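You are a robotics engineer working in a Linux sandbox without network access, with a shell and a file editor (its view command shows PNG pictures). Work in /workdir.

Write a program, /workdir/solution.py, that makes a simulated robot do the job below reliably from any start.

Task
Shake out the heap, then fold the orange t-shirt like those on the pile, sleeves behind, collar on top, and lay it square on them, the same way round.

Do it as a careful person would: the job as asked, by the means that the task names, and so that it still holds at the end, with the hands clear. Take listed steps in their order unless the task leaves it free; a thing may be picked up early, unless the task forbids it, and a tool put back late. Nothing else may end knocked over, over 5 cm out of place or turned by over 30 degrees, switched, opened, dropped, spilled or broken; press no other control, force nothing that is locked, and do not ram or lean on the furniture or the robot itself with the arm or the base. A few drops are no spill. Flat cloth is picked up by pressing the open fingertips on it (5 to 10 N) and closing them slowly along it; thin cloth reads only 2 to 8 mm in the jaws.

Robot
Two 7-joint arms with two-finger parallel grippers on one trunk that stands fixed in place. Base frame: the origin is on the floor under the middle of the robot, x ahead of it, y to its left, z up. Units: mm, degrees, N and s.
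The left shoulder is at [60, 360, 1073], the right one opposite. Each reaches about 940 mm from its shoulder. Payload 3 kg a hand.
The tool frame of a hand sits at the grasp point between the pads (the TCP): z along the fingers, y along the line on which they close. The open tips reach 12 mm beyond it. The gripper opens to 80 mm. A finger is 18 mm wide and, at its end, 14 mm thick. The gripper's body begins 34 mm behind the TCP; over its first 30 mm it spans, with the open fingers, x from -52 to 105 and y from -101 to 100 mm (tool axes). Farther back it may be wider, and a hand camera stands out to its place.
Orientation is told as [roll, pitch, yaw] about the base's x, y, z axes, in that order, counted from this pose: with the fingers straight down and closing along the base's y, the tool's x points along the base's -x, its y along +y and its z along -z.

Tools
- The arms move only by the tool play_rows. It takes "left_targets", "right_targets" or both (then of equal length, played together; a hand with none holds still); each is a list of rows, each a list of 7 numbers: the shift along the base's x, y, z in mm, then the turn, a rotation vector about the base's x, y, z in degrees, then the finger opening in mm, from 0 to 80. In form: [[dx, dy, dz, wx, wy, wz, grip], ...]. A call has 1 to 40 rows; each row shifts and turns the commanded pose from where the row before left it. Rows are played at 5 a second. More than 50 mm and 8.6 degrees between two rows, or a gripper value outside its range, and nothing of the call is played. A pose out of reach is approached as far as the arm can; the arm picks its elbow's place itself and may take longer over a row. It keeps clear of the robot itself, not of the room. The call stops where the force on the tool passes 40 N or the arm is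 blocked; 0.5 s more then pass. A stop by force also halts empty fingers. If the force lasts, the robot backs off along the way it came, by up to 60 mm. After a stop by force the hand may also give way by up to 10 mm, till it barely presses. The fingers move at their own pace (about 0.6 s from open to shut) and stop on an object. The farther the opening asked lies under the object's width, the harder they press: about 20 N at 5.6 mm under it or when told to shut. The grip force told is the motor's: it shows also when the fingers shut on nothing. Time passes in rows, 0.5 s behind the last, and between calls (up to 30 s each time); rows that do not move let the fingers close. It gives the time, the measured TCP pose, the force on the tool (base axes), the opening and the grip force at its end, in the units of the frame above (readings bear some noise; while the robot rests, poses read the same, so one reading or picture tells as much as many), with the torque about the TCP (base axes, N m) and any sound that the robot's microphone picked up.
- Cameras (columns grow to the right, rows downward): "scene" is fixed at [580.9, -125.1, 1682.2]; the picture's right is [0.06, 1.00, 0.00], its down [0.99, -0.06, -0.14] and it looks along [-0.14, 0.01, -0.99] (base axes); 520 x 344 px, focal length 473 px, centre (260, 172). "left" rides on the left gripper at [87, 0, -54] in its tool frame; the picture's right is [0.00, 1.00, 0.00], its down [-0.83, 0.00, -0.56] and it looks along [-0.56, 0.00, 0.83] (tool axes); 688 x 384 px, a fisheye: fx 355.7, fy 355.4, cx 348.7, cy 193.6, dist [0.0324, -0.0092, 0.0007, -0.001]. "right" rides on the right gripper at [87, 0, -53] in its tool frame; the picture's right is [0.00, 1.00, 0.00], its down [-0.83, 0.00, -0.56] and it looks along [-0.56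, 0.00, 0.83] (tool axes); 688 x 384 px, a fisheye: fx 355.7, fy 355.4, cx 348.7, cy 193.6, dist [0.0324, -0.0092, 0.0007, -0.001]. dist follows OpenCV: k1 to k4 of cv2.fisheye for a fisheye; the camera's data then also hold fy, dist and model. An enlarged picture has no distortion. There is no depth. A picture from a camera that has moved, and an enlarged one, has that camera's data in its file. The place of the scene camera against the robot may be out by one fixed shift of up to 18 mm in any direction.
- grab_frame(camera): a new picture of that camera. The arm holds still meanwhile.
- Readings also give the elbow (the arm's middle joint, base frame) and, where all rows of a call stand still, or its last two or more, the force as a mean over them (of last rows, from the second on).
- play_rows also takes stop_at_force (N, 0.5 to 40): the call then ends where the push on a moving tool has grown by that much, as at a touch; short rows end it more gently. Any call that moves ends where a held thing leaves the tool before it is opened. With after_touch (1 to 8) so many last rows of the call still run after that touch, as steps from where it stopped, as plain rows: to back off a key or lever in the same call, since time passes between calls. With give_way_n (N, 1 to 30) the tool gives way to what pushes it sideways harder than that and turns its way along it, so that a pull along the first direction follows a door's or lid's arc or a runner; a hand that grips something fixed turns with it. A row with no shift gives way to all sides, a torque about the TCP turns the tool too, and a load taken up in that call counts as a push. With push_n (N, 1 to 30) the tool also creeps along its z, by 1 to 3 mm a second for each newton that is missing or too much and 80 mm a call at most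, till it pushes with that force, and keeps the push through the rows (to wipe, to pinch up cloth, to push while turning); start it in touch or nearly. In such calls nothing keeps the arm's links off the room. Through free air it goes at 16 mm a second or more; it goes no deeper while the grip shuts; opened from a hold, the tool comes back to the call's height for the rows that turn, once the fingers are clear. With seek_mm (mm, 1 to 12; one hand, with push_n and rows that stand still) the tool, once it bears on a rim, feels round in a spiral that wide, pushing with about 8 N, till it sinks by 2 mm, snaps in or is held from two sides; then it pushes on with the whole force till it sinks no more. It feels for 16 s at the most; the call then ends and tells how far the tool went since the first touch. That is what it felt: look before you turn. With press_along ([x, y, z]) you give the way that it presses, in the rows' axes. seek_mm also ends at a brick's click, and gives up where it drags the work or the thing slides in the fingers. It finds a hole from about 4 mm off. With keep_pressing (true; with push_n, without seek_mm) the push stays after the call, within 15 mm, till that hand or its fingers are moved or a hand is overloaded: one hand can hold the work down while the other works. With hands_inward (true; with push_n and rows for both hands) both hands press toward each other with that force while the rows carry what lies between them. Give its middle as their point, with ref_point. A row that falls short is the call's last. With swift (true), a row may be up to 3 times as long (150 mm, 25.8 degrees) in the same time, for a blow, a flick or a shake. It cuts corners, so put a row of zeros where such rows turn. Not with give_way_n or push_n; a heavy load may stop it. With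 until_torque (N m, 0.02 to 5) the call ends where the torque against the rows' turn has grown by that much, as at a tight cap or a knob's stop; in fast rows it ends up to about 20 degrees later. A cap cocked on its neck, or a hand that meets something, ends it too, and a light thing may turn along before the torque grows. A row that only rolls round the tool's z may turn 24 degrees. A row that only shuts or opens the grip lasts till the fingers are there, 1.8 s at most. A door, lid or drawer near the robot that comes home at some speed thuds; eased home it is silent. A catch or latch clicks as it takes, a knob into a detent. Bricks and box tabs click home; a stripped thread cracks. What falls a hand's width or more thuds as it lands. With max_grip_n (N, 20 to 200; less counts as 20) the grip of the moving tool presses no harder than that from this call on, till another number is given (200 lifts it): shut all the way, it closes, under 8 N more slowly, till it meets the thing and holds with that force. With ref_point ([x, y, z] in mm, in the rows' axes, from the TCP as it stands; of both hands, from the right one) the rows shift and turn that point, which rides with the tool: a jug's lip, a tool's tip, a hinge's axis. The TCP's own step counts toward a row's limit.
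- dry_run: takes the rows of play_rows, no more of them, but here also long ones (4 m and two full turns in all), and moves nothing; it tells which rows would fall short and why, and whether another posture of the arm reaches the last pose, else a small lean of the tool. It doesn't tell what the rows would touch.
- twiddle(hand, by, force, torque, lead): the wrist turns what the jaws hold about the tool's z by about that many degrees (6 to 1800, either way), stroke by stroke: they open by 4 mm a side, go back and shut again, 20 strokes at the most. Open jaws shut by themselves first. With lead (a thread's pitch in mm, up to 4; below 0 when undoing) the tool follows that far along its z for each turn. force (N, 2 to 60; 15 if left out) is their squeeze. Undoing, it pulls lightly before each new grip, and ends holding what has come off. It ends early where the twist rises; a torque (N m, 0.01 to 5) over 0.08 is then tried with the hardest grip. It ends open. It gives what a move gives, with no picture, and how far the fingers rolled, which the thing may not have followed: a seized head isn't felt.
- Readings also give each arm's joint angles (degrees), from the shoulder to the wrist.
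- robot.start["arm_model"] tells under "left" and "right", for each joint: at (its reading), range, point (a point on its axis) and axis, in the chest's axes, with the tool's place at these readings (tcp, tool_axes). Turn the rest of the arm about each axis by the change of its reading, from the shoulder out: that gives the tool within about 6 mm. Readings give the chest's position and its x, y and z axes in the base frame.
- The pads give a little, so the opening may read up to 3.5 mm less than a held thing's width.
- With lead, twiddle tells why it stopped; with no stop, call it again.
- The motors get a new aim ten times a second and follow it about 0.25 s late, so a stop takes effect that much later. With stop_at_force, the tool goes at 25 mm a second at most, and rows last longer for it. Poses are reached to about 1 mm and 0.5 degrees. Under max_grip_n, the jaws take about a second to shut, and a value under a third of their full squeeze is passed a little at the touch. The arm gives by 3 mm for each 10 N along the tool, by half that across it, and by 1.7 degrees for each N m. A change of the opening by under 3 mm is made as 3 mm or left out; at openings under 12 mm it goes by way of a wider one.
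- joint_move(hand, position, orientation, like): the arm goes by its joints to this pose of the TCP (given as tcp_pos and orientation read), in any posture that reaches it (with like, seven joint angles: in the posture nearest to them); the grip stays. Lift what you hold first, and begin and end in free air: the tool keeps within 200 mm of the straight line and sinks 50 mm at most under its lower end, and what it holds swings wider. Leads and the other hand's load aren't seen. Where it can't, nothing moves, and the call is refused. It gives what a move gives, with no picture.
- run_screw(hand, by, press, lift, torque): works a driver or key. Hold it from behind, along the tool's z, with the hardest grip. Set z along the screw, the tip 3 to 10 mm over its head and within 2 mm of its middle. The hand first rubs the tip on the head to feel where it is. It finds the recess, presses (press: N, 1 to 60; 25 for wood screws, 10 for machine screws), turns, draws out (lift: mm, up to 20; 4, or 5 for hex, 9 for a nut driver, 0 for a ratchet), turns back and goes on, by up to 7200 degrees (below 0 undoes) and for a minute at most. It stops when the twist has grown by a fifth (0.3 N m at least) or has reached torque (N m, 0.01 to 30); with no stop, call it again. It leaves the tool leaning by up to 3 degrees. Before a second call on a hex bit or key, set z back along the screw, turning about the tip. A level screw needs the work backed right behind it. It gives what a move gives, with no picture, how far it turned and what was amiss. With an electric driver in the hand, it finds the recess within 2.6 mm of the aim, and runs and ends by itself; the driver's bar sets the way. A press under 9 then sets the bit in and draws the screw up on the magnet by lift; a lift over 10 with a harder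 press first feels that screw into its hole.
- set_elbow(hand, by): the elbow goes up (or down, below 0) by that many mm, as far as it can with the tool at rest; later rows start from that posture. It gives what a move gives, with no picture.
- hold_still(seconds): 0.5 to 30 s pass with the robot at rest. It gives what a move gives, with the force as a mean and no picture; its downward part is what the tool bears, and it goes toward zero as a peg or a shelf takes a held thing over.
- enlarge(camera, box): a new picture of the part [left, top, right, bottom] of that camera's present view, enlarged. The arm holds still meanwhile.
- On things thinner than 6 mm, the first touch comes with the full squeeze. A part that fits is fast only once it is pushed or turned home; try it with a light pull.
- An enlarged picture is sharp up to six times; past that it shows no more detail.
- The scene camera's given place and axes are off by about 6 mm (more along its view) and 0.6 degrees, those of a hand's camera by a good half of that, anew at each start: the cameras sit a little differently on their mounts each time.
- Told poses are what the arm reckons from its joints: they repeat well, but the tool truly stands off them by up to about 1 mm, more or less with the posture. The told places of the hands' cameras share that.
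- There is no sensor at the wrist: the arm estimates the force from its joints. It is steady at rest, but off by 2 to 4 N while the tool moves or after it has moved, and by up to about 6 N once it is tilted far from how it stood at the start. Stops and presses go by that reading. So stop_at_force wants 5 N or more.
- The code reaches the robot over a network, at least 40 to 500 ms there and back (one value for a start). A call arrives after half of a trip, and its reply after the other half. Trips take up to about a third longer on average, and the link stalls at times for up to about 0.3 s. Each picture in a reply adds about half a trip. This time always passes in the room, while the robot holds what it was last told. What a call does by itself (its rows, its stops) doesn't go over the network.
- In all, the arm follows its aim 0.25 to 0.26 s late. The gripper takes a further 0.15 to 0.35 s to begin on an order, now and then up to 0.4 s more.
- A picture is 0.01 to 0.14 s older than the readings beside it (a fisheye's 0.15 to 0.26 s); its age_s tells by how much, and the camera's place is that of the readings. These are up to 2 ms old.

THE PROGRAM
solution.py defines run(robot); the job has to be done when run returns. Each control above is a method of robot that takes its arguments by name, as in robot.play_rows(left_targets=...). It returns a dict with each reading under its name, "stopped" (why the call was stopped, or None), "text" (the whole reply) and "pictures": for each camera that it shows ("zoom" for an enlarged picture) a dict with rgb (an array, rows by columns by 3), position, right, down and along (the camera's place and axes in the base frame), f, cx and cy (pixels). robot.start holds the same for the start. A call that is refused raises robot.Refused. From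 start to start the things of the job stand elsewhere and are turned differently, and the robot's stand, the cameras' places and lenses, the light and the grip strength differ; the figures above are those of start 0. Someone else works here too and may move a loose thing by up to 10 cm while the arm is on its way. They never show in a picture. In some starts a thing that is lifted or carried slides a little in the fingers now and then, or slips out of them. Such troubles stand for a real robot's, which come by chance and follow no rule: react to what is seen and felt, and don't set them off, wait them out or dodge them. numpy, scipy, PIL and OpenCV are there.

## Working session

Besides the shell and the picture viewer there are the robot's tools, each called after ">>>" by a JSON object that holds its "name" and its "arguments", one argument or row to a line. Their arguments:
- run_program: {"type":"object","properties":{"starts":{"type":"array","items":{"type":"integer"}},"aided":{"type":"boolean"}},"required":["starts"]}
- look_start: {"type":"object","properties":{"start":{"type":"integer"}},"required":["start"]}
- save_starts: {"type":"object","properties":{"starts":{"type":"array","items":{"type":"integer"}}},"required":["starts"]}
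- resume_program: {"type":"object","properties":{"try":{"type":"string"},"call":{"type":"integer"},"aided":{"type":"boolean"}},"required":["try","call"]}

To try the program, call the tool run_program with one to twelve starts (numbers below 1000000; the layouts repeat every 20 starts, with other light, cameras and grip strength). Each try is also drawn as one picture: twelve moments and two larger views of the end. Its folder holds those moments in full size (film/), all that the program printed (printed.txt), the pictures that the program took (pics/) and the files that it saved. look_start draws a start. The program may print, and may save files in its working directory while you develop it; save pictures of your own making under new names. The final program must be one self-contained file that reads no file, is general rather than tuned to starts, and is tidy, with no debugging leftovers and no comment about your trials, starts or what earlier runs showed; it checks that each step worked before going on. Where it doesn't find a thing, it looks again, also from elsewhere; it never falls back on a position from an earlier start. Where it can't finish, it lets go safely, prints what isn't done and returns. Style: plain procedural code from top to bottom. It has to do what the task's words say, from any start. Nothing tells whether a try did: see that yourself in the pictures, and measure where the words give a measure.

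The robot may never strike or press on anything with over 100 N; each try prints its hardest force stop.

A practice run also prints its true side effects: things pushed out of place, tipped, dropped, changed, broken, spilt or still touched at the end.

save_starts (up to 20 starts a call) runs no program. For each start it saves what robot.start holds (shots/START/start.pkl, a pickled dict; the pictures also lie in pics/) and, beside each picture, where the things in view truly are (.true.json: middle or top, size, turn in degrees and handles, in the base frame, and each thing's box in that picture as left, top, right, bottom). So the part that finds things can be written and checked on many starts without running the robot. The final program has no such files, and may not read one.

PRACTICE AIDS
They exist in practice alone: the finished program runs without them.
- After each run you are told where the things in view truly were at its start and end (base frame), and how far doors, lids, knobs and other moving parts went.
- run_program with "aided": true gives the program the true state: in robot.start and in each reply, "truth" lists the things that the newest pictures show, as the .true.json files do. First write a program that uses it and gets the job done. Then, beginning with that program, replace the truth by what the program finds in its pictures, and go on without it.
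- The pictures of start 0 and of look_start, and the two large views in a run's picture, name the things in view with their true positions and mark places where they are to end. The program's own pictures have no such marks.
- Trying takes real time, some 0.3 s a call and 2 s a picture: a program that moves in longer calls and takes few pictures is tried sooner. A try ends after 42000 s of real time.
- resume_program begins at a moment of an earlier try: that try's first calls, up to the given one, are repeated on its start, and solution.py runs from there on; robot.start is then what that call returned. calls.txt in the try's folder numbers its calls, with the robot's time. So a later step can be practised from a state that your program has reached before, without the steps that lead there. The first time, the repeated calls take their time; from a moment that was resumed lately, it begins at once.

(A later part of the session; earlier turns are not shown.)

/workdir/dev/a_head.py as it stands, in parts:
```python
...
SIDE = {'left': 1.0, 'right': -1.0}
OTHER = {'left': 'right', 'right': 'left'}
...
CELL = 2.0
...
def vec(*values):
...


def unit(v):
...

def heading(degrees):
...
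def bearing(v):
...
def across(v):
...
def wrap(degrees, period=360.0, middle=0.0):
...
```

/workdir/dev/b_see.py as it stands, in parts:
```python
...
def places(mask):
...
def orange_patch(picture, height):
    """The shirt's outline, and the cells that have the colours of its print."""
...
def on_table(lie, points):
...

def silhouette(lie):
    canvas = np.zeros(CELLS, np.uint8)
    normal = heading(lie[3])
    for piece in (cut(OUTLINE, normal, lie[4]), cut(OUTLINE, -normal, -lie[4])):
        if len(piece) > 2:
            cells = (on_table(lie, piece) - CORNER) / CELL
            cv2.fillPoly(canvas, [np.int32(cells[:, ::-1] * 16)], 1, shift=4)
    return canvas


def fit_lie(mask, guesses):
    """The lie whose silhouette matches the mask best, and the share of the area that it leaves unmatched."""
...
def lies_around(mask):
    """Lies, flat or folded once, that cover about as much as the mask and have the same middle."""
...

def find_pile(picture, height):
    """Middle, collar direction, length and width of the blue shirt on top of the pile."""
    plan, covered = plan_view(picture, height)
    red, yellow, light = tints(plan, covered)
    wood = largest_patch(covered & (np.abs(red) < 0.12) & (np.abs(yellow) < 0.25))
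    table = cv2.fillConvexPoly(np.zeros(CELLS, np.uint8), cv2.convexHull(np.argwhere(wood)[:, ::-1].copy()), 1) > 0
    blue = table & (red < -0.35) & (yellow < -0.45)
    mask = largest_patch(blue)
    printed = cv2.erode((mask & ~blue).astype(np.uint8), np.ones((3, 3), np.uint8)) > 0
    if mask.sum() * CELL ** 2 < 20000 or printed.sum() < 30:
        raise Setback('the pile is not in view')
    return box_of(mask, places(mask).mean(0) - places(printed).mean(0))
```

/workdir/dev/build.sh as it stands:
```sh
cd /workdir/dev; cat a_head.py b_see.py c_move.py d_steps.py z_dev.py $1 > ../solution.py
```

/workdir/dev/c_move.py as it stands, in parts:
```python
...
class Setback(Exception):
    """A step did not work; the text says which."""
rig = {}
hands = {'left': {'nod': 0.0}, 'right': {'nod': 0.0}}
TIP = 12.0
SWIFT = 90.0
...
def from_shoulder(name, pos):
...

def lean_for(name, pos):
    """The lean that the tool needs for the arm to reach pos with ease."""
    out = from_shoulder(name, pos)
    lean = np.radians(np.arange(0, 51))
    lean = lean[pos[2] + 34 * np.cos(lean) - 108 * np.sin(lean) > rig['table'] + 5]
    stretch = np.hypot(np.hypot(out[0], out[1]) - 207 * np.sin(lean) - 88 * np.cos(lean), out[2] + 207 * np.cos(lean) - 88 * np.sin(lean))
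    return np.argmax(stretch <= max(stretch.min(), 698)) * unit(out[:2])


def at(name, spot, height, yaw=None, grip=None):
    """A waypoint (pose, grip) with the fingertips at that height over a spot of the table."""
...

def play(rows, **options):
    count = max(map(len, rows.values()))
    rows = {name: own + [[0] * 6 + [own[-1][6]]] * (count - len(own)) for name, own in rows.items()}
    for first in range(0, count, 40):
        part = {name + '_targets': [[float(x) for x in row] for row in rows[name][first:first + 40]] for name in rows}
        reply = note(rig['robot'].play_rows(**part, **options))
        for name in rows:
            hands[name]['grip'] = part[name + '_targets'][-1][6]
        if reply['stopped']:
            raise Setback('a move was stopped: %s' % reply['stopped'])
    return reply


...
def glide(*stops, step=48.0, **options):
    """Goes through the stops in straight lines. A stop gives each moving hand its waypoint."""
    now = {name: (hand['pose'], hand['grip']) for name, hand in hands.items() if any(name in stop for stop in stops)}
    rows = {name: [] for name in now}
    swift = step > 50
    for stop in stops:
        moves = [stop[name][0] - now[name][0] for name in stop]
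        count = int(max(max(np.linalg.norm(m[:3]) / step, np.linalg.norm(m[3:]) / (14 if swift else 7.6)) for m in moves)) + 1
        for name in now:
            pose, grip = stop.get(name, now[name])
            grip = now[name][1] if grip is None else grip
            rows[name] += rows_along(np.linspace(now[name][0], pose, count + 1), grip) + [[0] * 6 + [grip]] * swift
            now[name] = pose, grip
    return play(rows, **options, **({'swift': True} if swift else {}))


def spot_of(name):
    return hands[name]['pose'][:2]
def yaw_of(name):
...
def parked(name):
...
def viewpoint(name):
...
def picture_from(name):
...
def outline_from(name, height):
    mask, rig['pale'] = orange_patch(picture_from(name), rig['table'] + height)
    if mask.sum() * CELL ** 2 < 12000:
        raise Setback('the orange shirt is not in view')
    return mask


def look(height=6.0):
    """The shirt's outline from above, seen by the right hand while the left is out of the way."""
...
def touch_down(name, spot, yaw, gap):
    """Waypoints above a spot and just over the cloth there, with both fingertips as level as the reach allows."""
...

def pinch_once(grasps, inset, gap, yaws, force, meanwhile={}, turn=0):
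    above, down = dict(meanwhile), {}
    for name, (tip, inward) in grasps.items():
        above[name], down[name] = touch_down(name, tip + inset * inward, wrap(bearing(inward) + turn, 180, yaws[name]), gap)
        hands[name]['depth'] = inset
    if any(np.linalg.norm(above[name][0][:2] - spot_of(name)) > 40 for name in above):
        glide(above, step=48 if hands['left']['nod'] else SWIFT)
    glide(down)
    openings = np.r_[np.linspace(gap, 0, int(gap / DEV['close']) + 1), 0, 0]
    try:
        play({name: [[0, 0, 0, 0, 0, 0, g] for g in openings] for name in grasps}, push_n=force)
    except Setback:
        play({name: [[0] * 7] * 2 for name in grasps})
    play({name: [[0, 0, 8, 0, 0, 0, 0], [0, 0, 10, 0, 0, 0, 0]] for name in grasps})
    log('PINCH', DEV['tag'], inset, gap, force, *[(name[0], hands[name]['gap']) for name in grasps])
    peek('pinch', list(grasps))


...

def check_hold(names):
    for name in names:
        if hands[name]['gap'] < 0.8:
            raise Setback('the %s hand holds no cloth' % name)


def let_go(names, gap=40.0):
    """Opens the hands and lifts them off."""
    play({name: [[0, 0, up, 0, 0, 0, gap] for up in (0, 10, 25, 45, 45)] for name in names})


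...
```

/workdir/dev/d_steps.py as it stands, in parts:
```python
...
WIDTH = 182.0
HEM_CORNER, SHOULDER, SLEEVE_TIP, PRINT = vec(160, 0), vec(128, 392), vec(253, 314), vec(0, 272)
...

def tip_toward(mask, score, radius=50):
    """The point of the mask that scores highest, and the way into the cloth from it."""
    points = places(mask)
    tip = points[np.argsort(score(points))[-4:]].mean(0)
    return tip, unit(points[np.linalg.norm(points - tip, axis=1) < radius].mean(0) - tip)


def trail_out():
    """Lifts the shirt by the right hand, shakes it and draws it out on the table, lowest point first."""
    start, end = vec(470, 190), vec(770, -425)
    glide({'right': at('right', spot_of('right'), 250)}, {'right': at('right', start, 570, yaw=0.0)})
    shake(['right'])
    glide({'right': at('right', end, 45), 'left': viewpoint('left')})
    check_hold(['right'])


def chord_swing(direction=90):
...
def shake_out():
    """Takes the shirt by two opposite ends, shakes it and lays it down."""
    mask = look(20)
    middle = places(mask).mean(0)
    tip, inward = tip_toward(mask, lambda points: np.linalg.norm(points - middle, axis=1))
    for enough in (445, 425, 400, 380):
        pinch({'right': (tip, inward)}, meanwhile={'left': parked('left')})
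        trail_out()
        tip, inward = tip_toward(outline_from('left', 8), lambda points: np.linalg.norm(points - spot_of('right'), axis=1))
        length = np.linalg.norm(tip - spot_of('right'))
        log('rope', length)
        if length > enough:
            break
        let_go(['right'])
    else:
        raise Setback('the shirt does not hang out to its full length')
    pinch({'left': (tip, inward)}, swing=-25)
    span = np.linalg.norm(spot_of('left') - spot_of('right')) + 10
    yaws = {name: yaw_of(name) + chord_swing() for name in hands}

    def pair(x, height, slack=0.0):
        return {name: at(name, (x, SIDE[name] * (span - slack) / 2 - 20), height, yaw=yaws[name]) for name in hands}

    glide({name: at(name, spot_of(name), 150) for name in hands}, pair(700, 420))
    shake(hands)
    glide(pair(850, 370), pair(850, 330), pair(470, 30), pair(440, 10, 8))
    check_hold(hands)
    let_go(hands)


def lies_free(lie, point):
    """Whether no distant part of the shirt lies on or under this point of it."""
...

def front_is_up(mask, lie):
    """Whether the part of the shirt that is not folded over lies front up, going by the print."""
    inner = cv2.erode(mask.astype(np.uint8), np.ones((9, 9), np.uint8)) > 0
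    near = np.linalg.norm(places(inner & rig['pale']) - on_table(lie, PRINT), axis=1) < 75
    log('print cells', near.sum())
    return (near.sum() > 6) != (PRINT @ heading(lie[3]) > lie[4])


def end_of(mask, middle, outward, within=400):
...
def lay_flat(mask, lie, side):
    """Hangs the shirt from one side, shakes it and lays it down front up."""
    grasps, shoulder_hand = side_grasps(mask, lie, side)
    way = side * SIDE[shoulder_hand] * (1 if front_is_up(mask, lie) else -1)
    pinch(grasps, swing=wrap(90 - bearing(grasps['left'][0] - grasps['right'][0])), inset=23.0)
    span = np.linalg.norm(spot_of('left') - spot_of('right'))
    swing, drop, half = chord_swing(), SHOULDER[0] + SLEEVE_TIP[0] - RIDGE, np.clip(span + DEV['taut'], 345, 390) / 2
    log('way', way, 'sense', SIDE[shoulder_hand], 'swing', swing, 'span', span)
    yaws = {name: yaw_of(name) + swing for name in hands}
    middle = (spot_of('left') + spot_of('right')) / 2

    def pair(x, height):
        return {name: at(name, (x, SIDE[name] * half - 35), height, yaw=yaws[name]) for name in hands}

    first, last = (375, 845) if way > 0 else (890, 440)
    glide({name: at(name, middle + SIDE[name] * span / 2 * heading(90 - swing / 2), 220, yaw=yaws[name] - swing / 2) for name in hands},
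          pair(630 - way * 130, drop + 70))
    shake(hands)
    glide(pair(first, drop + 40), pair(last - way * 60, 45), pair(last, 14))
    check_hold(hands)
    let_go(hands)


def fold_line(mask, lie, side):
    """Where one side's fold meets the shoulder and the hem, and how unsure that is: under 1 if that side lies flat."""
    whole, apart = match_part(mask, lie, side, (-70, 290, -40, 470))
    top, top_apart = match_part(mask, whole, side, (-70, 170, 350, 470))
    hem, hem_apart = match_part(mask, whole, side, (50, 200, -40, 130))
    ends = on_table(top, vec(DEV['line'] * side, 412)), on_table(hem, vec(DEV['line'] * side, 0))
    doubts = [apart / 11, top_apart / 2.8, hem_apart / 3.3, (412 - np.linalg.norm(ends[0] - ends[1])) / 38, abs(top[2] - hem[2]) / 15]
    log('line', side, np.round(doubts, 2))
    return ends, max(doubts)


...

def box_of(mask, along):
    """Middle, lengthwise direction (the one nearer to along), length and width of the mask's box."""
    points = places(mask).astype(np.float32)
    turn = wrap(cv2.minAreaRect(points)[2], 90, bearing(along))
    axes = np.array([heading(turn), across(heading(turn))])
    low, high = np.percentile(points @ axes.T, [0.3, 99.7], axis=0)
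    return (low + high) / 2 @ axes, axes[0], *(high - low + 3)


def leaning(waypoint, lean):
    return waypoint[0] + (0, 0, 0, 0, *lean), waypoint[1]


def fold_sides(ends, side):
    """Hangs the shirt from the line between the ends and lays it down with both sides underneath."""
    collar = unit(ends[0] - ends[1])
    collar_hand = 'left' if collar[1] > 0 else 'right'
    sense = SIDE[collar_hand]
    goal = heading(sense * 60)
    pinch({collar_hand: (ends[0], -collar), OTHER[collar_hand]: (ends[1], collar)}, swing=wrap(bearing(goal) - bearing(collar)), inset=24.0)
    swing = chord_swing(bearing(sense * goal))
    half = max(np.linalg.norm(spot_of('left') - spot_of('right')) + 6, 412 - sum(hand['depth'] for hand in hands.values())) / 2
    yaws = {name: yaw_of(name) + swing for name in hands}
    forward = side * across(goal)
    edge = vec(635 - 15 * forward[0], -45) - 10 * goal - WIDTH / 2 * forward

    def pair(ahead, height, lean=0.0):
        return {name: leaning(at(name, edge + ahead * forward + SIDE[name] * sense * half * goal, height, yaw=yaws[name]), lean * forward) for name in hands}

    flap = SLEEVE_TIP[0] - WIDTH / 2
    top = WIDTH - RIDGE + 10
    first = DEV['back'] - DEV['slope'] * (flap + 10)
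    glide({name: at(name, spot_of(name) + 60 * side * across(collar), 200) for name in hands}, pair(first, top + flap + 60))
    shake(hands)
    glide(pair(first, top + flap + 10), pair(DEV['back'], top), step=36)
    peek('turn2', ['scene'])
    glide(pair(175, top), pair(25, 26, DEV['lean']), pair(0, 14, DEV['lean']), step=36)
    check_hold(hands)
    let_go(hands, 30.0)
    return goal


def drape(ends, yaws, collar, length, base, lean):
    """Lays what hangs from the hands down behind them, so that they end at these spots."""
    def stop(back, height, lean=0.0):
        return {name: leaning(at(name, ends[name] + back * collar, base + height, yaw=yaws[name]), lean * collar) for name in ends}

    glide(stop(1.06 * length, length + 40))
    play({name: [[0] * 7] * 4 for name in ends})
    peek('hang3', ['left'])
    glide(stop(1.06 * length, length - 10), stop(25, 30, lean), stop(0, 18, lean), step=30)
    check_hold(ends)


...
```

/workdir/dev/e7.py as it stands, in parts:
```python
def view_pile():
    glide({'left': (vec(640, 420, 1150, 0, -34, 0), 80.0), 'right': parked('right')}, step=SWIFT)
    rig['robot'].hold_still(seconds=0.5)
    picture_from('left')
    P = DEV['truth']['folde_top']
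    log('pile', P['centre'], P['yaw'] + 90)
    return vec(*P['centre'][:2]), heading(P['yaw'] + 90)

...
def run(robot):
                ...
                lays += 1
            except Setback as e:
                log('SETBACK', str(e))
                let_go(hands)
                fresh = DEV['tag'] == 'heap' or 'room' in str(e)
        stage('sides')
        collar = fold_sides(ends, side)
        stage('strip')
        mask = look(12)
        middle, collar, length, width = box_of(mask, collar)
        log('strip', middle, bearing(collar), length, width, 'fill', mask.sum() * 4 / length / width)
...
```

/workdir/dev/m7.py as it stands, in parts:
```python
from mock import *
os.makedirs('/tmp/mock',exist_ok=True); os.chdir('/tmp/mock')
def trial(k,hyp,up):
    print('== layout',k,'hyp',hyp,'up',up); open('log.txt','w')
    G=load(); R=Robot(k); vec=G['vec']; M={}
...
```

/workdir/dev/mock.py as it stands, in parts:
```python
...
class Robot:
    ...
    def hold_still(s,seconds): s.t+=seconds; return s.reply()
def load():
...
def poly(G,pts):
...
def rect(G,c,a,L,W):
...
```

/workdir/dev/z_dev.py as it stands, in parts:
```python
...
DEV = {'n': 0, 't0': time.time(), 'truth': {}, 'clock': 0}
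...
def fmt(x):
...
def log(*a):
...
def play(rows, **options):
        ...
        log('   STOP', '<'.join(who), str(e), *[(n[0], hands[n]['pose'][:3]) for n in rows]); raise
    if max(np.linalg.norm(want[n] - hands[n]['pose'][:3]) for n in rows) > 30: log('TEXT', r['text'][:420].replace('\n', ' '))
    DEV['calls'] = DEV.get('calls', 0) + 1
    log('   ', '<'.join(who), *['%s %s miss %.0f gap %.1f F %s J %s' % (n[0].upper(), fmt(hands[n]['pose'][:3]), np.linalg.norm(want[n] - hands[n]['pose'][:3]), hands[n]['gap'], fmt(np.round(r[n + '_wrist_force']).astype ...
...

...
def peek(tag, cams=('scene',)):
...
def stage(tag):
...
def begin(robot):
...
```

```bash
cd /workdir; python3 - <<'E'
import re
c=open('dev/c_move.py').read()
a=c.index('def pinch_once'); b=c.index('def check_hold')
c=c[:a]+'''def pinch_once(grasps, inset, gap, yaws, force, meanwhile={}):
    above, down = dict(meanwhile), {}
    for name, (tip, inward) in grasps.items():
        above[name], down[name] = touch_down(name, tip + inset * inward, wrap(bearing(inward), 180, yaws[name]), gap)
        hands[name].update(depth=inset, ridge=gap / 2 - 4)
    if any(np.linalg.norm(above[name][0][:2] - spot_of(name)) > 40 for name in above):
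        glide(above, step=48 if hands['left']['nod'] else SWIFT)
    glide(down)
    mode, t0 = DEV['close'], DEV['clock']
    openings = np.r_[np.linspace(gap, 0, int(gap / (8.7 if mode == 0 else 5.5)) + 1), 0, 0]
    rows = {name: [[*(inward * (mode > 0) * (-1) ** k), 0, 0, 0, 0, g] for k, g in enumerate(openings)] for name, (tip, inward) in grasps.items()}
    try:
        if mode == 2:
            play({name: [[0, 0, 0, 0, 0, 0, gap]] * 2 for name in grasps}, push_n=force)
            play(rows)
        else:
            play(rows, push_n=force)
    except Setback:
        play({name: [[0] * 7] * 2 for name in grasps})
    play({name: [[0, 0, 8, 0, 0, 0, 0], [0, 0, 10, 0, 0, 0, 0]] for name in grasps})
    log('PINCH', DEV['tag'], inset, gap, force, *[(name[0], hands[name]['gap']) for name in grasps], '%.1fs' % (DEV['clock'] - t0))
    peek('pinch', list(grasps))


def pinch(grasps, swing=0.0, yaws=None, meanwhile={}, inset=22.0, gap=44.0):
    """Picks up cloth. A grasp is (tip, inward): a point of the outline and the way into the cloth from it."""
    if len(grasps) == 2 and not yaws and np.linalg.norm(grasps['left'][0] - grasps['right'][0]) < 280:
        raise Setback('there is no room for both hands')
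    yaws = yaws or {name: -SIDE[name] * 50 - swing / 2 for name in grasps}
    pinch_once(grasps, inset, gap, yaws, 7, meanwhile)
    for deeper, force in ((4, 9), (12, 11)):
        missed = {name: grasps[name] for name in grasps if hands[name]['gap'] < 0.8}
        gap = min(gap + 20, 80.0)
        if missed:
            play({name: [[0, 0, 5, 0, 0, 0, gap]] * 3 for name in missed})
            pinch_once(missed, inset + deeper, gap, yaws, force)
    check_hold(grasps)


'''+c[b:]
a=c.index('def let_go')
c=c[:a]+'''def let_go(names, gap=40.0, sweep=(0.0, 0.0)):
    """Opens the hands and lifts them off; with a sweep, they tip the pinched ridge over that way as they go."""
    steps = ((0, 0), (0, 0), (12, 6), (22, 6), (16, 25), (0, 45), (0, 45)) if any(sweep) else ((0, 0), (0, 10), (0, 25), (0, 45), (0, 45))
    play({name: [[*(out * vec(*sweep)), up, 0, 0, 0, gap] for out, up in steps] for name in names})


def shake(names, stroke=(35, 0, -60), times=2):
    there_and_back = [[*stroke, 0, 0, 0, 0], [*-vec(*stroke), 0, 0, 0, 0]]
    play({name: there_and_back * times + [[0] * 7] * 3 for name in names}, swift=True)
    check_hold(names)
'''
open('dev/c_move.py','w').write(c)

d=open('dev/d_steps.py').read()
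a=d.index('def tip_toward'); b=d.index('def trail_out')
d=d[:a]+'''def tip_toward(mask, score, radius=45):
    """The point of the mask that scores highest, the more pointed the better, and the way into the cloth from it."""
    points = places(mask)
    crowded = cv2.GaussianBlur(mask.astype(np.float32), (0, 0), 24 / CELL)[mask]
    tip = points[np.argmax(score(points) - 150 * crowded)]
    return tip, unit(points[np.linalg.norm(points - tip, axis=1) < radius].mean(0) - tip)


'''+d[b:]
d=d.replace("    shake(['right'])\n","    shake(['right'], *DEV['whip'])\n")
d=d.replace("mask = look(20)","mask = look(12)").replace("lambda points: np.linalg.norm(points - middle, axis=1))","lambda points: 0.3 * np.linalg.norm(points - middle, axis=1))")
d=d.replace("grasps['right'][0])), inset=23.0)","grasps['right'][0])), inset=23.0, gap=58.0)")
a=d.index('def box_of'); b=d.index('def leaning')
d=d[:a]+d[b:]
a=d.index('def fold_sides')
d=d[:a]+'''def fold_sides(ends, side):
    """Hangs the shirt from the line between the ends and lays it down with both sides underneath."""
    collar = unit(ends[0] - ends[1])
    collar_hand = 'left' if collar[1] > 0 else 'right'
    sense = SIDE[collar_hand]
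    goal = heading(sense * 60)
    pinch({collar_hand: (ends[0], -collar), OTHER[collar_hand]: (ends[1], collar)}, swing=wrap(bearing(goal) - bearing(collar)), inset=24.0, gap=DEV['gap'])
    swing = chord_swing(bearing(sense * goal))
    half = max(np.linalg.norm(spot_of('left') - spot_of('right')) + 6, DEV['v_top'] - sum(hand['depth'] for hand in hands.values())) / 2
    yaws = {name: yaw_of(name) + swing for name in hands}
    forward = side * across(goal)
    edge = vec(635 - 15 * forward[0], -95) - 10 * goal - (WIDTH / 2 - 8) * forward

    def pair(ahead, height, lean=0.0):
        return {name: leaning(at(name, edge + ahead * forward + SIDE[name] * sense * half * goal, height, yaw=yaws[name]), lean * forward) for name in hands}

    held = DEV['line'] - np.mean([hand['ridge'] for hand in hands.values()])
    hanging, top = held + SLEEVE_TIP[0], held + DEV['far']
    first = 2 * (top + 5) - hanging - 25
    glide({name: at(name, spot_of(name) + 60 * side * across(collar), 200) for name in hands}, pair(first, hanging + 70))
    shake(hands)
    glide(pair(first, hanging + 25), pair(top + 25, top - 16), pair(top - 15, top - 16), pair(25, 26, DEV['lean']), pair(0, 14, DEV['lean']), step=36)
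    check_hold(hands)
    let_go(hands, 30.0, -forward * DEV['sweep'])
    return goal


def fold_in_half(mask, collar, place, goal, tilt):
    """Lifts the strip by the middle of both its edges and lays it down double, collar on top."""
    middle, collar, length, width = box_of(mask, collar)
    crease = middle + (DEV['crease'] - length / 2) * collar
    outward = {name: SIDE[name] * across(collar) for name in hands}
    grasps = {name: (end_of(mask, crease, outward[name]), -outward[name]) for name in hands}
    yaws = {name: bearing(collar) - SIDE[name] * 90 for name in hands}
    for hand in hands.values():
        hand['nod'] = 7.0
    glide({name: at(name, grasps[name][0] + 90 * outward[name], 200, yaws[name], 44.0) for name in hands})
    pinch(grasps, yaws=yaws, inset=20.0)
    half = np.linalg.norm(spot_of('left') - spot_of('right')) / 2 + 2
    crease = (spot_of('left') + spot_of('right')) / 2
    swing = wrap(bearing(goal) - bearing(collar))
    glide(*[{name: at(name, crease + SIDE[name] * half * heading(bearing(collar) + 90 + share * swing), 200 + 110 * min(3 * share, 1), yaws[name] + share * swing)
             for name in hands} for share in (0, 0.33, 0.67, 1)], step=35)
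    ahead = heading(bearing(goal) - tilt)
    ends = {name: place - 100 * goal + SIDE[name] * half * across(goal) for name in hands}
    lowest = (place + 107 * goal - WIDTH / 2 * across(goal)) @ ahead

    def stop(line, lift=0.0):
        """The cloth beyond the line lies on the pile, the rest hangs."""
        hang = {name: max(line - ends[name] @ ahead, 0) for name in hands}
        chord = ends['left'] - ends['right'] + (hang['left'] - hang['right']) * ahead
        roll = np.degrees(np.arctan2(hang['left'] - hang['right'], np.linalg.norm(chord)))
        waypoints = {}
        for name in hands:
            pose = at(name, ends[name] + 1.03 * hang[name] * ahead, 44 + lift + np.hypot(hang[name], 18), bearing(chord) - 90 - SIDE[name] * 90)[0]
            pose[4:] += max(roll - SIDE[name] * 7 - pose[4:] @ unit(chord), 0) * unit(chord)
            waypoints[name] = pose, None
        return waypoints

    glide(stop(lowest, 45), step=40)
    play({name: [[0] * 7] * 4 for name in hands})
    peek('hang3', ['left', 'right'])
    glide(*[stop(line) for line in np.linspace(lowest, ends['left'] @ ahead, 9)], step=34)
    check_hold(hands)
    peek('down3', ['left'])
    let_go(hands, 30.0, -goal * DEV['sweep'])
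    for hand in hands.values():
        hand['nod'] = 0.0
    glide({name: at(name, spot_of(name) + SIDE[name] * 110 * heading(65), 260) for name in hands})


# ---------------------------------------------------------------- the pile

def pile_viewpoint(spot):
    return vec(spot[0] + 25, spot[1] - 10, rig['table'] + 420, 0, -34, 0), 80.0


def view_pile(spot):
    glide({'left': pile_viewpoint(spot), 'right': parked('right')}, step=SWIFT)
    rig['robot'].hold_still(seconds=0.5)
    return picture_from('left')


def within_reach(middle, way, tilt):
    """The least shift of the pile, back along it and to its right, that lets both hands lay the shirt on it."""
    back, right = (grid.ravel() for grid in np.meshgrid(*[np.r_[0, 30:260:5]] * 2))
    spots = middle - np.outer(back, way) - np.outer(right, across(way))
    last = spots - 100 * way - 70 * across(way) - (60, -360)
    first = last + 215 * np.cos(np.radians(tilt)) * heading(bearing(way) - tilt)
    stretch = np.maximum(np.hypot(np.linalg.norm(first, axis=1), 100), np.hypot(np.linalg.norm(last, axis=1), 260))
    corner = spots[:, 0] - 114 * abs(way[0]) - 94 * abs(way[1])
    best = np.argmin(np.hypot(back, right) + 20 * (back > 0) + 20 * (right > 0) + 10 * np.maximum(stretch - 900, 0) + 3 * np.maximum(425 - corner, 0))
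    return back[best], right[best]


def push_pile(face, inward, by, lean):
    """Slides the pile with both fingertips of the left hand, from the middle of one of its faces."""
    yaw = wrap(bearing(-inward), 360, -90) if lean else wrap(bearing(inward), 180, -20)

    def stop(ahead, height):
        return {'left': (vec(*(face + (ahead - 9 - lean / 7) * inward), rig['table'] + TIP + height, yaw, *(lean * inward)), 80.0)}

    glide(stop(-30, 150), step=SWIFT)
    glide(stop(-30, 9), stop(-8, 9), step=40)
    glide(stop(by, 9), step=22)
    peek('push', ['left'])
    glide(stop(by - 30, 12), stop(by - 40, 150))
'''
d=d.replace("on_table(top, vec(DEV['line'] * side, 412))","on_table(top, vec(DEV['line'] * side, DEV['v_top']))").replace("(412 - np.linalg.norm(ends[0]","(DEV['v_top'] - np.linalg.norm(ends[0]")
open('dev/d_steps.py','w').write(d)
z=open('dev/z_dev.py').read()
z=z.replace("> 30: log('TEXT', r['text'][:420].replace('\\n', ' '))","> 25 and not options.get('push_n'): log('TEXT', ' | '.join(l for l in r['text'].split('\\n') if not l.startswith(('left_', 'right_', 'chest', 'truth')))[:500])")
open('dev/z_dev.py','w').write(z)
E
cat > dev/e8.py <<'E'

PLAN = {  # placing, close, gap, line, far, lean, sweep
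    0: ('T', 1, 80, 105, 93, 14, 1), 10: ('T', 2, 64, 105, 93, 0, 1), 6: ('T', 0, 80, 112, 88, 0, 0), 18: ('T', 1, 70, 105, 88, 14, 0),
    8: ('H', 2, 80, 105, 88, 0, 1), 13: ('H', 1, 64, 105, 88, 14, 1),
    17: ('S', 1, 80, 98, 93, 14, 1), 3: ('S', 2, 70, 105, 93, 14, 0), 2: ('S', 1, 80, 105, 88, 0, 0), 1: ('S', 1, 70, 98, 88, 0, 1),
    4: ('S', 2, 80, 92, 88, 14, 1), 9: ('S', 0, 64, 105, 93, 14, 0)}

def truth_pile():
    P = DEV['truth']['folde_top']
    return vec(*P['centre'][:2]), P['yaw'] + 90, DEV['truth'].get('folde', {}).get('centre'), DEV['truth'].get('folde', {}).get('yaw', 0) + 90

def run(robot):
    begin(robot)
    v = DEV['v']
    placing, *values = PLAN[v]
    DEV.update(zip(('close', 'gap', 'line', 'far', 'lean', 'sweep'), values), crease=207, taut=12)
    DEV['v_top'] = 432 - (DEV['line'] - 54) * 46 / 86
    DEV['whip'] = (((35, 0, -60), 2), ((75, -65, -60), 3))[v % 2]
    log('variant', v, PLAN[v])
    try:
        fresh, lays = True, 0
        while True:
            if DEV['clock'] > (120 if fresh else 170): raise Setback('out of time')
            try:
                if fresh:
                    stage('heap')
                    shake_out()
                    lays = 0
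                stage('spread')
                mask = look()
                lie, misfit = fit_lie(mask, lies_around(mask))
                sides = [s for s in (1, -1) if lies_free(lie, vec(145 * s, 15)) and lies_free(lie, vec(128 * s, 368))]
                log('lie', lie, misfit, sides)
                if lays and misfit < 0.24 and front_is_up(mask, lie):
                    (ends, doubt), side = min([(fold_line(mask, lie, s), s) for s in (1, -1)], key=lambda found: found[0][1])
                    if doubt < (1 if DEV['clock'] < 130 else 1.5):
                        break
                ends = {s: (on_table(lie, HEM_CORNER * (s, 1)), on_table(lie, SHOULDER * (s, 1))) for s in sides}
                sides = [s for s in sides if np.linalg.norm(ends[s][0] - ends[s][1]) > 285]
                fresh = misfit > 0.24 or not sides
                if fresh:
                    continue
                if lays and len(sides) == 2:
                    side = min(sides, key=lambda s: fold_line(mask, lie, s)[1])
                else:
                    side = max(sides, key=lambda s: abs((ends[s][0] - ends[s][1])[1]) + np.linalg.norm(ends[s][0] - ends[s][1]))
                stage('side')
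                lay_flat(mask, lie, side)
                lays += 1
            except Setback as e:
                log('SETBACK', str(e))
                let_go(hands)
                fresh = DEV['tag'] == 'heap' or 'room' in str(e)
        stage('sides')
        collar = fold_sides(ends, side)
        stage('strip')
        glide({'right': viewpoint('right'), 'left': pile_viewpoint((615, 430))}, step=SWIFT)
        robot.hold_still(seconds=0.5)
        mask = outline_from('right', 12)
        middle, collar, length, width = box_of(mask, collar)
        log('strip', middle, bearing(collar), length, width, 'fill', mask.sum() * 4 / length / width)
        stage('pile')
        home, way, long, wide = find_pile(picture_from('left'), rig['table'] + 38)
        log('pile', home, bearing(way), 'truth', truth_pile())
        pile, tilt, back, right = home, 0, 0, 0
        if placing == 'T':
            tilt = next(t for t in range(0, 70, 2) if within_reach(home, way, t) == (0, 0) or t > 46)
        else:
            tilt = 20 * (placing == 'H')
            back, right = within_reach(home, way, tilt)
            if right:
                push_pile(home + 94 * across(way), -across(way), right, 0)
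            if back:
                push_pile(home - right * across(way) + 114 * way, -way, back, 0)
            pile, way, *_ = find_pile(view_pile(home - right * across(way) - back * way), rig['table'] + 38)
        log('drawn', tilt, back, right, pile, bearing(way), 'truth', truth_pile())
        stage('half')
        fold_in_half(mask, collar, pile, way, tilt)
        stage('placed')
        packet = orange_patch(view_pile(pile), rig['table'] + 62)[0]
        middle, collar, length, width = box_of(packet, way)
        log('packet', (middle - pile) @ way, (middle - pile) @ across(way), wrap(bearing(collar) - bearing(way)), length, width, 'fill', packet.sum() * 4 / length / width, 'truth', truth_pile())
        t = DEV['truth']['small']
        log('result', *[str(k) + '=' + fmt(t[k]) for k in t if k in ('centre', 'corners', 'top_z', 'size')])
        stage('back')
        if back:
            by = (home - pile) @ way
            push_pile(pile - 114 * way, way, by, 45)
            pile = pile + by * way
        if right:
            push_pile(pile - 94 * across(way), across(way), (home - pile) @ across(way), 45)
        if back or right:
            view_pile(home)
            log('home', truth_pile())
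        glide({'left': (vec(*(home - (150, 170)), 1000, 35, 8, 6), 80.0)}, step=SWIFT)
        peek('slant', ['left'])
        print('done', v)
    except Exception as e:
        log('END', traceback.format_exc()[-600:])
        print('gave up', v, DEV.get('tag'), str(e)[:80])
        try:
            let_go(hands); stage('end'); look()
        except Exception as e:
            log('END2', str(e))
E
cat > dev/m8.py <<'E'
from mock import *
os.makedirs('/tmp/mock',exist_ok=True); os.chdir('/tmp/mock')
PILES={0:(594,464,24),1:(597,464,-29),2:(650,445,-2),3:(632,390,32),4:(624,480,-19),5:(629,476,-18),6:(630,390,25),7:(643,456,-21),8:(625,437,27),9:(593,415,-9),10:(621,396,21),11:(563,382,-2),13:(647,392,9),17:(604,434,26),18:(624,391,11)}
def trial(k,hyp,up):
    print('== layout',k,'hyp',hyp,'up',up); open('log.txt','w')
    G=load(); R=Robot(k); vec=G['vec']; M={'pile':vec(*PILES[k][:2])}
    G['save']=lambda *a:None; G['front_is_up']=lambda *a:up or M.get('s',0)>1
    G['DEV']['truth']['folde_top']={'centre':[0,0,771],'yaw':-90}; G['DEV']['truth']['small']={}
    push=G['push_pile']
    def pp(face,inward,by,lean): push(face,inward,by,lean); M['pile']=M['pile']+by*inward
    G['push_pile']=pp; G['find_pile']=lambda *a:(M['pile'],G['heading'](PILES[k][2]),213,177)
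    def patch(p,z):
        f=sys._getframe(2); run=f
        while run.f_code.co_name!='run': run=run.f_back
        V=run.f_locals; tag=G['DEV']['tag']
        if tag=='heap':
            if f.f_locals['name']=='right': return poly(G,[(520,-200),(700,-240),(710,-80),(560,-30)])
            e=G['spot_of']('right'); d=G['unit'](vec(470,190)-e); M['n']=M.get('n',0)+1
            return poly(G,[e,e+300*d+60*G['across'](d),e+490*d,e+300*d-60*G['across'](d)])
        if tag=='spread':
            M['s']=M.get('s',0)+1
            if M['s']>1: return G['silhouette'](vec(635,-25+(44,-44)[hyp%2],(0,180)[hyp%2],(0,180)[k//2%2],128))>0
            a,b=vec(440,215),vec(440,-255); A,C=vec(145,15),vec(-235,310)
            g=[(A,C),(C,A),(A*(-1,1),C*(-1,1)),(C*(-1,1),A*(-1,1)),(C,C*(-1,1))][hyp]
            n=-G['across'](G['unit'](g[1]-g[0])); lie=vec(0,0,G['bearing'](b-a)-G['bearing'](g[1]-g[0]),G['bearing'](n),g[0]@n)
            lie[:2]=(a+b)/2-G['on_table'](lie,(g[0]+g[1])/2); return G['silhouette'](lie)>0
        if tag=='strip': return rect(G,vec(630,-95),V['collar'],432,182)
        return rect(G,vec(665,0),vec(1,0),215,182)
    G['orange_patch']=lambda p,z:(patch(p,z),None)
    G['run'](R); print('   clock %.0f'%R.t)
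    for l in open('log.txt'):
        if any(w in l for w in ('END','File','Error','drawn')): print(l.rstrip()[:110])
for k in map(int,sys.argv[1:]): trial(k,k%4 if k%3 else (k+1)%4,k%2)
E
sed -i 's/s.w<=3/s.w<=6/' dev/mock.py; sh dev/build.sh e8.py; cd dev; timeout 550 python3 m8.py 0 10 6 18 8 13 17 3 2 1 4 9 2>&1 | cut -c1-200
```

```text
== layout 0 hyp 1 up 0
  !! t=88 fold_sides miss 12 near 223 low 773  [625. 111. 764.] [ 805. -201.  764.]
  !! t=90 let_go<fold_sides miss 55 near 236 low 773  [668. 136. 891.] [ 848. -176.  891.]
  !! t=93  miss 27 near 243 low 925  [ 640.  420. 1158.] [ 525.  -70. 1298.]
done 0
   clock 131
   2  93.9 drawn 48 0 0 [594,464] 24.0 truth [[0.0,0.0],0,None,90]
== layout 10 hyp 2 up 0
  !! t=94 let_go<fold_sides miss 22 near 252 low 770  [849. -13. 891.] [ 668. -327.  891.]
  !! t=97  miss 36 near 269 low 932 left J4=7 [ 640.  420. 1158.] [ 525.  -70. 1298.]
  !! t=103 fold_in_half miss 242 near -35 low 971 left J4=7 [467. -14. 950.] [ 781. -195.  950.]
  !! t=105 pinch_once<pinch<fold_in_half miss 213 near -103 low 886 left J4=7 [562. -69. 865.] [ 686. -140.  865.]
  !! t=106 pinch_once<pinch<fold_in_half miss 151 near -99 low 786 left J4=7 [562. -69. 765.] [ 686. -140.  765.]
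  !! t=107 pinch_once<pinch<fold_in_half miss 143 near -90 low 776 left J4=7 [563. -69. 755.] [ 685. -140.  755.]
done 10
   clock 135
   2  98.3 drawn 36 0 0 [621,396] 21.0 truth [[0.0,0.0],0,None,90]
== layout 6 hyp 3 up 0
done 6
   clock 126
   2  90.7 drawn 40 0 0 [630,390] 25.0 truth [[0.0,0.0],0,None,90]
== layout 18 hyp 3 up 0
done 18
   clock 129
   2  93.5 drawn 28 0 0 [624,391] 11.0 truth [[0.0,0.0],0,None,90]
== layout 8 hyp 0 up 0
done 8
   clock 172
   2 116.3 drawn 20 95 70 [572,332] 27.0 truth [[0.0,0.0],0,None,90]
== layout 13 hyp 1 up 1
  !! t=88 fold_sides miss 12 near 224 low 773  [624. 112. 764.] [ 806. -202.  764.]
  !! t=90 let_go<fold_sides miss 55 near 238 low 773  [667. 137. 891.] [ 849. -177.  891.]
  !! t=93  miss 27 near 244 low 925  [ 640.  420. 1158.] [ 525.  -70. 1298.]
  !! t=141 push_pile<pp miss 53 near 513 low 887 left J6=-32 [435. 358. 900.]
  !! t=142 push_pile<pp miss 197 near 426 low 746 left J6=-32 [457. 362. 759.]
  !! t=144 push_pile<pp miss 141 near 462 low 746 left J6=-32 [519. 372. 759.]
done 13
   clock 152
   2 103.1 drawn 20 55 0 [593,383] 9.0 truth [[0.0,0.0],0,None,90]
== layout 17 hyp 1 up 1
  !! t=88 fold_sides miss 12 near 226 low 773  [624. 113. 764.] [ 806. -203.  764.]
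  !! t=90 let_go<fold_sides miss 56 near 239 low 773  [667. 138. 891.] [ 849. -178.  891.]
  !! t=93  miss 27 near 245 low 925  [ 640.  420. 1158.] [ 525.  -70. 1298.]
  !! t=159 push_pile<pp miss 10 near 492 low 746 left J4=8 [715. 207. 759.]
  !! t=161 push_pile<pp miss 91 near 539 low 746 left J4=7 [652. 336. 759.]
  !! t=163 push_pile<pp miss 80 near 550 low 749 left J4=7 [670. 300. 900.]
done 17
   clock 168
   2 112.1 drawn 0 100 135 [573,269] 26.0 truth [[0.0,0.0],0,None,90]
== layout 3 hyp 0 up 1
  !! t=93 fold_sides miss 24 near 249 low 773  [805.  11. 764.] [ 625. -301.  764.]
  !! t=94 let_go<fold_sides miss 19 near 251 low 773  [805.  11. 889.] [ 625. -301.  889.]
  !! t=97  miss 34 near 269 low 943 left J4=7 [ 640.  420. 1158.] [ 525.  -70. 1298.]
  !! t=100 push_pile<pp miss 252 near 334 low 934 left J4=7 [562. 503. 900.]
  !! t=102 push_pile<pp miss 254 near 431 low 793 left J4=7 [573. 484. 759.]
  !! t=104 push_pile<pp miss 236 near 428 low 793 left J4=7 [625. 401. 759.]
done 3
   clock 171
   2 115.9 drawn 0 120 90 [578,250] 32.0 truth [[0.0,0.0],0,None,90]
== layout 2 hyp 2 up 0
  !! t=149 push_pile<pp miss 74 near 597 low 887 left J6=-31 [403. 369. 900.]
  !! t=151 push_pile<pp miss 128 near 651 low 746 left J6=-32 [425. 368. 759.]
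  !! t=153 push_pile<pp miss 116 near 647 low 746 left J6=-32 [518. 365. 759.]
  !! t=154 push_pile<pp miss 102 near 648 low 749 left J6=-32 [478. 366. 900.]
  !! t=157 push_pile<pp miss 3 near 404 low 887 left J6=-32 [642. 221. 900.]
  !! t=165 view_pile miss 10 near 482 low 926  [ 675.  435. 1158.] [ 430. -500. 1080.]
done 2
   clock 168
   2 112.5 drawn 0 85 85 [562,363] -2.0 truth [[0.0,0.0],0,None,90]
== layout 1 hyp 1 up 1
  !! t=90 let_go<fold_sides miss 6 near 238 low 798  [667. 138. 891.] [ 849. -178.  891.]
done 1
   clock 151
   2 103.5 drawn 0 0 50 [573,420] -29.0 truth [[0.0,0.0],0,None,90]
== layout 4 hyp 0 up 0
done 4
   clock 159
   2 110.3 drawn 0 0 100 [591,385] -19.0 truth [[0.0,0.0],0,None,90]
== layout 9 hyp 2 up 1
done 9
   clock 147
   2 101.3 drawn 0 0 55 [584,361] -9.0 truth [[0.0,0.0],0,None,90]
```

```bash
cd /workdir; python3 - <<'E'
c=open('dev/c_move.py').read()
a=c.index('def lean_for'); b=c.index('def play(')
c=c[:a]+'''def within_arm(name, pose):
    """The pose, with the fingertips leaning outward by as much more as the arm needs to reach it with ease."""
    out = from_shoulder(name, pose)
    leans = pose[4:] + np.outer(np.arange(0, 51), unit(out[:2]))
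    angle = np.radians(np.linalg.norm(leans, axis=1))
    fingers = np.c_[np.radians(leans) * np.sinc(angle / np.pi)[:, None], -np.cos(angle)]
    along = fingers @ out
    stretch = np.hypot(along - 207, np.sqrt(out @ out - along ** 2) - 88)
    stretch[1:][pose[2] + 34 * np.cos(angle[1:]) - 108 * np.sin(angle[1:]) < rig['table'] + 5] = np.inf
    return vec(*pose[:4], *leans[np.argmax(stretch <= max(stretch.min(), 698))])


def at(name, spot, height, yaw=None, grip=None, lean=(0.0, 0.0)):
    """A waypoint (pose, grip) with the fingertips at that height over a spot of the table."""
    yaw = yaw_of(name) if yaw is None else yaw
    return within_arm(name, vec(*spot, rig['table'] + TIP + height, yaw, *(lean + hands[name]['nod'] * heading(yaw)))), grip


'''+c[b:]
c=c.replace("""    return play(rows, **options, **({'swift': True} if swift else {}))
""","""    play(rows, **options, **({'swift': True} if swift else {}))
    if any(np.linalg.norm(hands[name]['pose'][:3] - now[name][0][:3]) > 35 for name in now):
        raise Setback('a hand did not get where it was to go')
""")
open('dev/c_move.py','w').write(c)
d=open('dev/d_steps.py').read()
a=d.index('def leaning'); b=d.index('def fold_sides')
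d=d[:a]+d[b:]
d=d.replace("leaning(at(name, edge + ahead * forward + SIDE[name] * sense * half * goal, height, yaw=yaws[name]), lean * forward)","at(name, edge + ahead * forward + SIDE[name] * sense * half * goal, height, yaws[name], lean=lean * forward)")
d=d.replace("""        waypoints = {}
        for name in hands:
            pose = at(name, ends[name] + 1.03 * hang[name] * ahead, 44 + lift + np.hypot(hang[name], 18), bearing(chord) - 90 - SIDE[name] * 90)[0]
            pose[4:] += max(roll - SIDE[name] * 7 - pose[4:] @ unit(chord), 0) * unit(chord)
            waypoints[name] = pose, None
        return waypoints
""","""        rolls = {'left': 0.5 * roll, 'right': 0.8 * roll}
        return {name: at(name, ends[name] + 1.03 * hang[name] * ahead, 44 + lift + np.hypot(hang[name], 18), bearing(chord) - 90 - SIDE[name] * 90,
                         lean=rolls[name] * unit(chord)) for name in hands}
""")
a=d.index('def within_reach')
d=d[:a]+'''def within_reach(middle, way, tilt):
    """The least shift of the pile, aslant to its right and then back, that lets both hands lay the shirt on it."""
    back, right = (grid.ravel() for grid in np.meshgrid(*[np.r_[0, 30:260:5]] * 2))
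    spots = middle - np.outer(back, way) - np.outer(right, heading(bearing(way) + 70))
    last = spots - 100 * way - 70 * across(way) - (60, -360)
    first = last + 215 * np.cos(np.radians(tilt)) * heading(bearing(way) - tilt)
    stretch = np.maximum(np.hypot(np.linalg.norm(first, axis=1), 100), np.hypot(np.linalg.norm(last, axis=1), 260))
    corner = spots[:, 0] - 114 * abs(way[0]) - 94 * abs(way[1])
    best = np.argmin(right + back + 40 * (back > 0) + 10 * np.maximum(stretch - 900, 0) + 3 * np.maximum(420 - corner, 0))
    return back[best], right[best]


def push_pile(name, face, inward, shift, lean):
    """Slides the pile with both fingertips of a hand, from a spot on one of its faces."""
    yaw = wrap(bearing(-inward), 360, -90 * SIDE[name]) if lean else wrap(bearing(inward), 180, -20)

    def stop(share, off, height):
        return {name: at(name, face + share * shift - (off + 9 + lean / 7) * inward, height, yaw, 80.0, lean * inward)}

    glide(stop(0, 30, 150), step=48 if lean else SWIFT)
    glide(stop(0, 30, 10), stop(0, 8, 10), step=40)
    glide(stop(1, 0, 10), step=22)
    peek('push', [name])
    glide(stop(1, 30, 13), stop(1, 40, 150))
'''
open('dev/d_steps.py','w').write(d)
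e=open('dev/e8.py').read()
e=e.replace("""            if right:
                push_pile(home + 94 * across(way), -across(way), right, 0)
            if back:
                push_pile(home - right * across(way) + 114 * way, -way, back, 0)
            pile, way, *_ = find_pile(view_pile(home - right * across(way) - back * way), rig['table'] + 38)
""","""            slant = heading(bearing(way) + 70)
            if right:
                push_pile('left', home + 100 * slant, -across(way), -right * slant, 0)
            if back:
                push_pile('left', home - right * slant + 114 * way, -way, -back * way, 0)
            if back or right:
                pile, way, *_ = find_pile(view_pile(home - right * slant - back * way), rig['table'] + 38)
""")
e=e.replace("""            by = (home - pile) @ way
            push_pile(pile - 114 * way, way, by, 45)
            pile = pile + by * way
        if right:
            push_pile(pile - 94 * across(way), across(way), (home - pile) @ across(way), 45)
""","""            shift = home - right * slant - pile
            glide({'left': parked('left')}, step=SWIFT)
            push_pile('right', pile - 114 * unit(shift), way, shift, 45)
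            glide({'right': parked('right')}, step=SWIFT)
            pile = pile + shift
        if right:
            push_pile('left', pile - 100 * unit(home - pile), across(way), home - pile, 45)
""")
open('dev/e8.py','w').write(e)
m=open('dev/m8.py').read()
m=m.replace("def pp(face,inward,by,lean): push(face,inward,by,lean); M['pile']=M['pile']+by*inward","def pp(name,face,inward,by,lean): push(name,face,inward,by,lean); M['pile']=M['pile']+by")
open('dev/m8.py','w').write(m)
E
sh dev/build.sh e8.py; cd dev; (timeout 550 python3 m8.py 0 10 6 18 8 13 > /tmp/a.txt 2>&1; cat /tmp/a.txt | cut -c1-200; timeout 300 python3 m8.py 17 3 2 1 4 9 2>&1 | cut -c1-200)
```

```text
== layout 0 hyp 1 up 0
  !! t=90 let_go<fold_sides miss 22 near 236 low 773  [668. 136. 891.] [ 848. -176.  891.]
  !! t=93  miss 53 near 237 low 925 right J4=7 [ 640.  420. 1158.] [ 525.  -70. 1298.]
  !! t=99 fold_in_half miss 339 near -21 low 967 right J4=7 [781.   3. 950.] [ 467. -178.  950.]
  !! t=100 pinch_once<pinch<fold_in_half miss 310 near -86 low 886 right J4=7 [686. -52. 865.] [ 562. -123.  865.]
  !! t=102 pinch_once<pinch<fold_in_half miss 248 near -95 low 786 right J4=7 [686. -52. 765.] [ 562. -123.  765.]
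  !! t=105 pinch_once<pinch<fold_in_half miss 240 near -88 low 776 right J4=7 [684. -53. 755.] [ 564. -122.  755.]
done 0
   clock 131
   2  93.9 drawn 48 0 0 [594,464] 24.0 truth [[0.0,0.0],0,None,90]
== layout 10 hyp 2 up 0
  !! t=94 let_go<fold_sides miss 22 near 252 low 770  [849. -13. 891.] [ 668. -327.  891.]
  !! t=97  miss 36 near 269 low 932 left J4=7 [ 640.  420. 1158.] [ 525.  -70. 1298.]
  !! t=103 fold_in_half miss 242 near -35 low 971 left J4=7 [467. -14. 950.] [ 781. -195.  950.]
  !! t=105 pinch_once<pinch<fold_in_half miss 213 near -103 low 886 left J4=7 [562. -69. 865.] [ 686. -140.  865.]
  !! t=106 pinch_once<pinch<fold_in_half miss 151 near -99 low 786 left J4=7 [562. -69. 765.] [ 686. -140.  765.]
  !! t=107 pinch_once<pinch<fold_in_half miss 143 near -90 low 776 left J4=7 [563. -69. 755.] [ 685. -140.  755.]
done 10
   clock 134
   2  98.3 drawn 38 0 0 [621,396] 21.0 truth [[0.0,0.0],0,None,90]
== layout 6 hyp 3 up 0
done 6
   clock 126
   2  90.7 drawn 42 0 0 [630,390] 25.0 truth [[0.0,0.0],0,None,90]
== layout 18 hyp 3 up 0
done 18
   clock 129
   2  93.5 drawn 30 0 0 [624,391] 11.0 truth [[0.0,0.0],0,None,90]
== layout 8 hyp 0 up 0
done 8
   clock 181
   2 116.1 drawn 20 75 65 [566,338] 27.0 truth [[0.0,0.0],0,None,90]
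== layout 13 hyp 1 up 1
  !! t=90 let_go<fold_sides miss 22 near 237 low 773  [667. 137. 891.] [ 849. -177.  891.]
  !! t=93  miss 53 near 238 low 925 right J4=7 [ 640.  420. 1158.] [ 525.  -70. 1298.]
  !! t=104 view_pile miss 318 near 408 low 962 right J4=7 [ 661.  323. 1158.] [ 430. -500. 1080.]
  !! t=109 fold_in_half miss 361 near -21 low 967 right J4=7 [781.   3. 950.] [ 467. -178.  950.]
  !! t=111 pinch_once<pinch<fold_in_half miss 310 near -86 low 886 right J4=7 [686. -52. 865.] [ 562. -123.  865.]
  !! t=112 pinch_once<pinch<fold_in_half miss 248 near -95 low 786 right J4=7 [686. -52. 765.] [ 562. -123.  765.]
done 13
   clock 152
   2 104.1 drawn 20 0 60 [636,333] 9.0 truth [[0.0,0.0],0,None,90]
== layout 17 hyp 1 up 1
  !! t=90 let_go<fold_sides miss 22 near 239 low 773  [667. 138. 891.] [ 849. -178.  891.]
  !! t=93  miss 53 near 239 low 925 right J4=7 [ 640.  420. 1158.] [ 525.  -70. 1298.]
  !! t=105 view_pile miss 318 near 325 low 967 right J4=7 [ 653.  195. 1158.] [ 430. -500. 1080.]
  !! t=111 fold_in_half miss 361 near -25 low 967 right J4=7 [781.   3. 950.] [ 467. -178.  950.]
  !! t=112 pinch_once<pinch<fold_in_half miss 310 near -95 low 886 right J4=7 [686. -52. 865.] [ 562. -123.  865.]
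  !! t=113 pinch_once<pinch<fold_in_half miss 248 near -104 low 786 right J4=7 [686. -52. 765.] [ 562. -123.  765.]
done 17
   clock 153
   2 105.3 drawn 0 0 230 [628,205] 26.0 truth [[0.0,0.0],0,None,90]
== layout 3 hyp 0 up 1
done 3
   clock 180
   2 115.9 drawn 0 95 85 [569,257] 32.0 truth [[0.0,0.0],0,None,90]
== layout 2 hyp 2 up 0
  !! t=150 view_pile miss 13 near 531 low 926  [ 675.  435. 1158.] [ 430. -500. 1080.]
done 2
   clock 153
   2 105.7 drawn 0 0 130 [601,324] -2.0 truth [[0.0,0.0],0,None,90]
== layout 1 hyp 1 up 1
  !! t=90 let_go<fold_sides miss 6 near 238 low 798  [667. 138. 891.] [ 849. -178.  891.]
done 1
   clock 152
   2 103.5 drawn 0 0 55 [555,428] -29.0 truth [[0.0,0.0],0,None,90]
== layout 4 hyp 0 up 0
done 4
   clock 161
   2 110.3 drawn 0 0 90 [567,410] -19.0 truth [[0.0,0.0],0,None,90]
== layout 9 hyp 2 up 1
done 9
   clock 149
   2 101.3 drawn 0 0 45 [571,376] -9.0 truth [[0.0,0.0],0,None,90]
```

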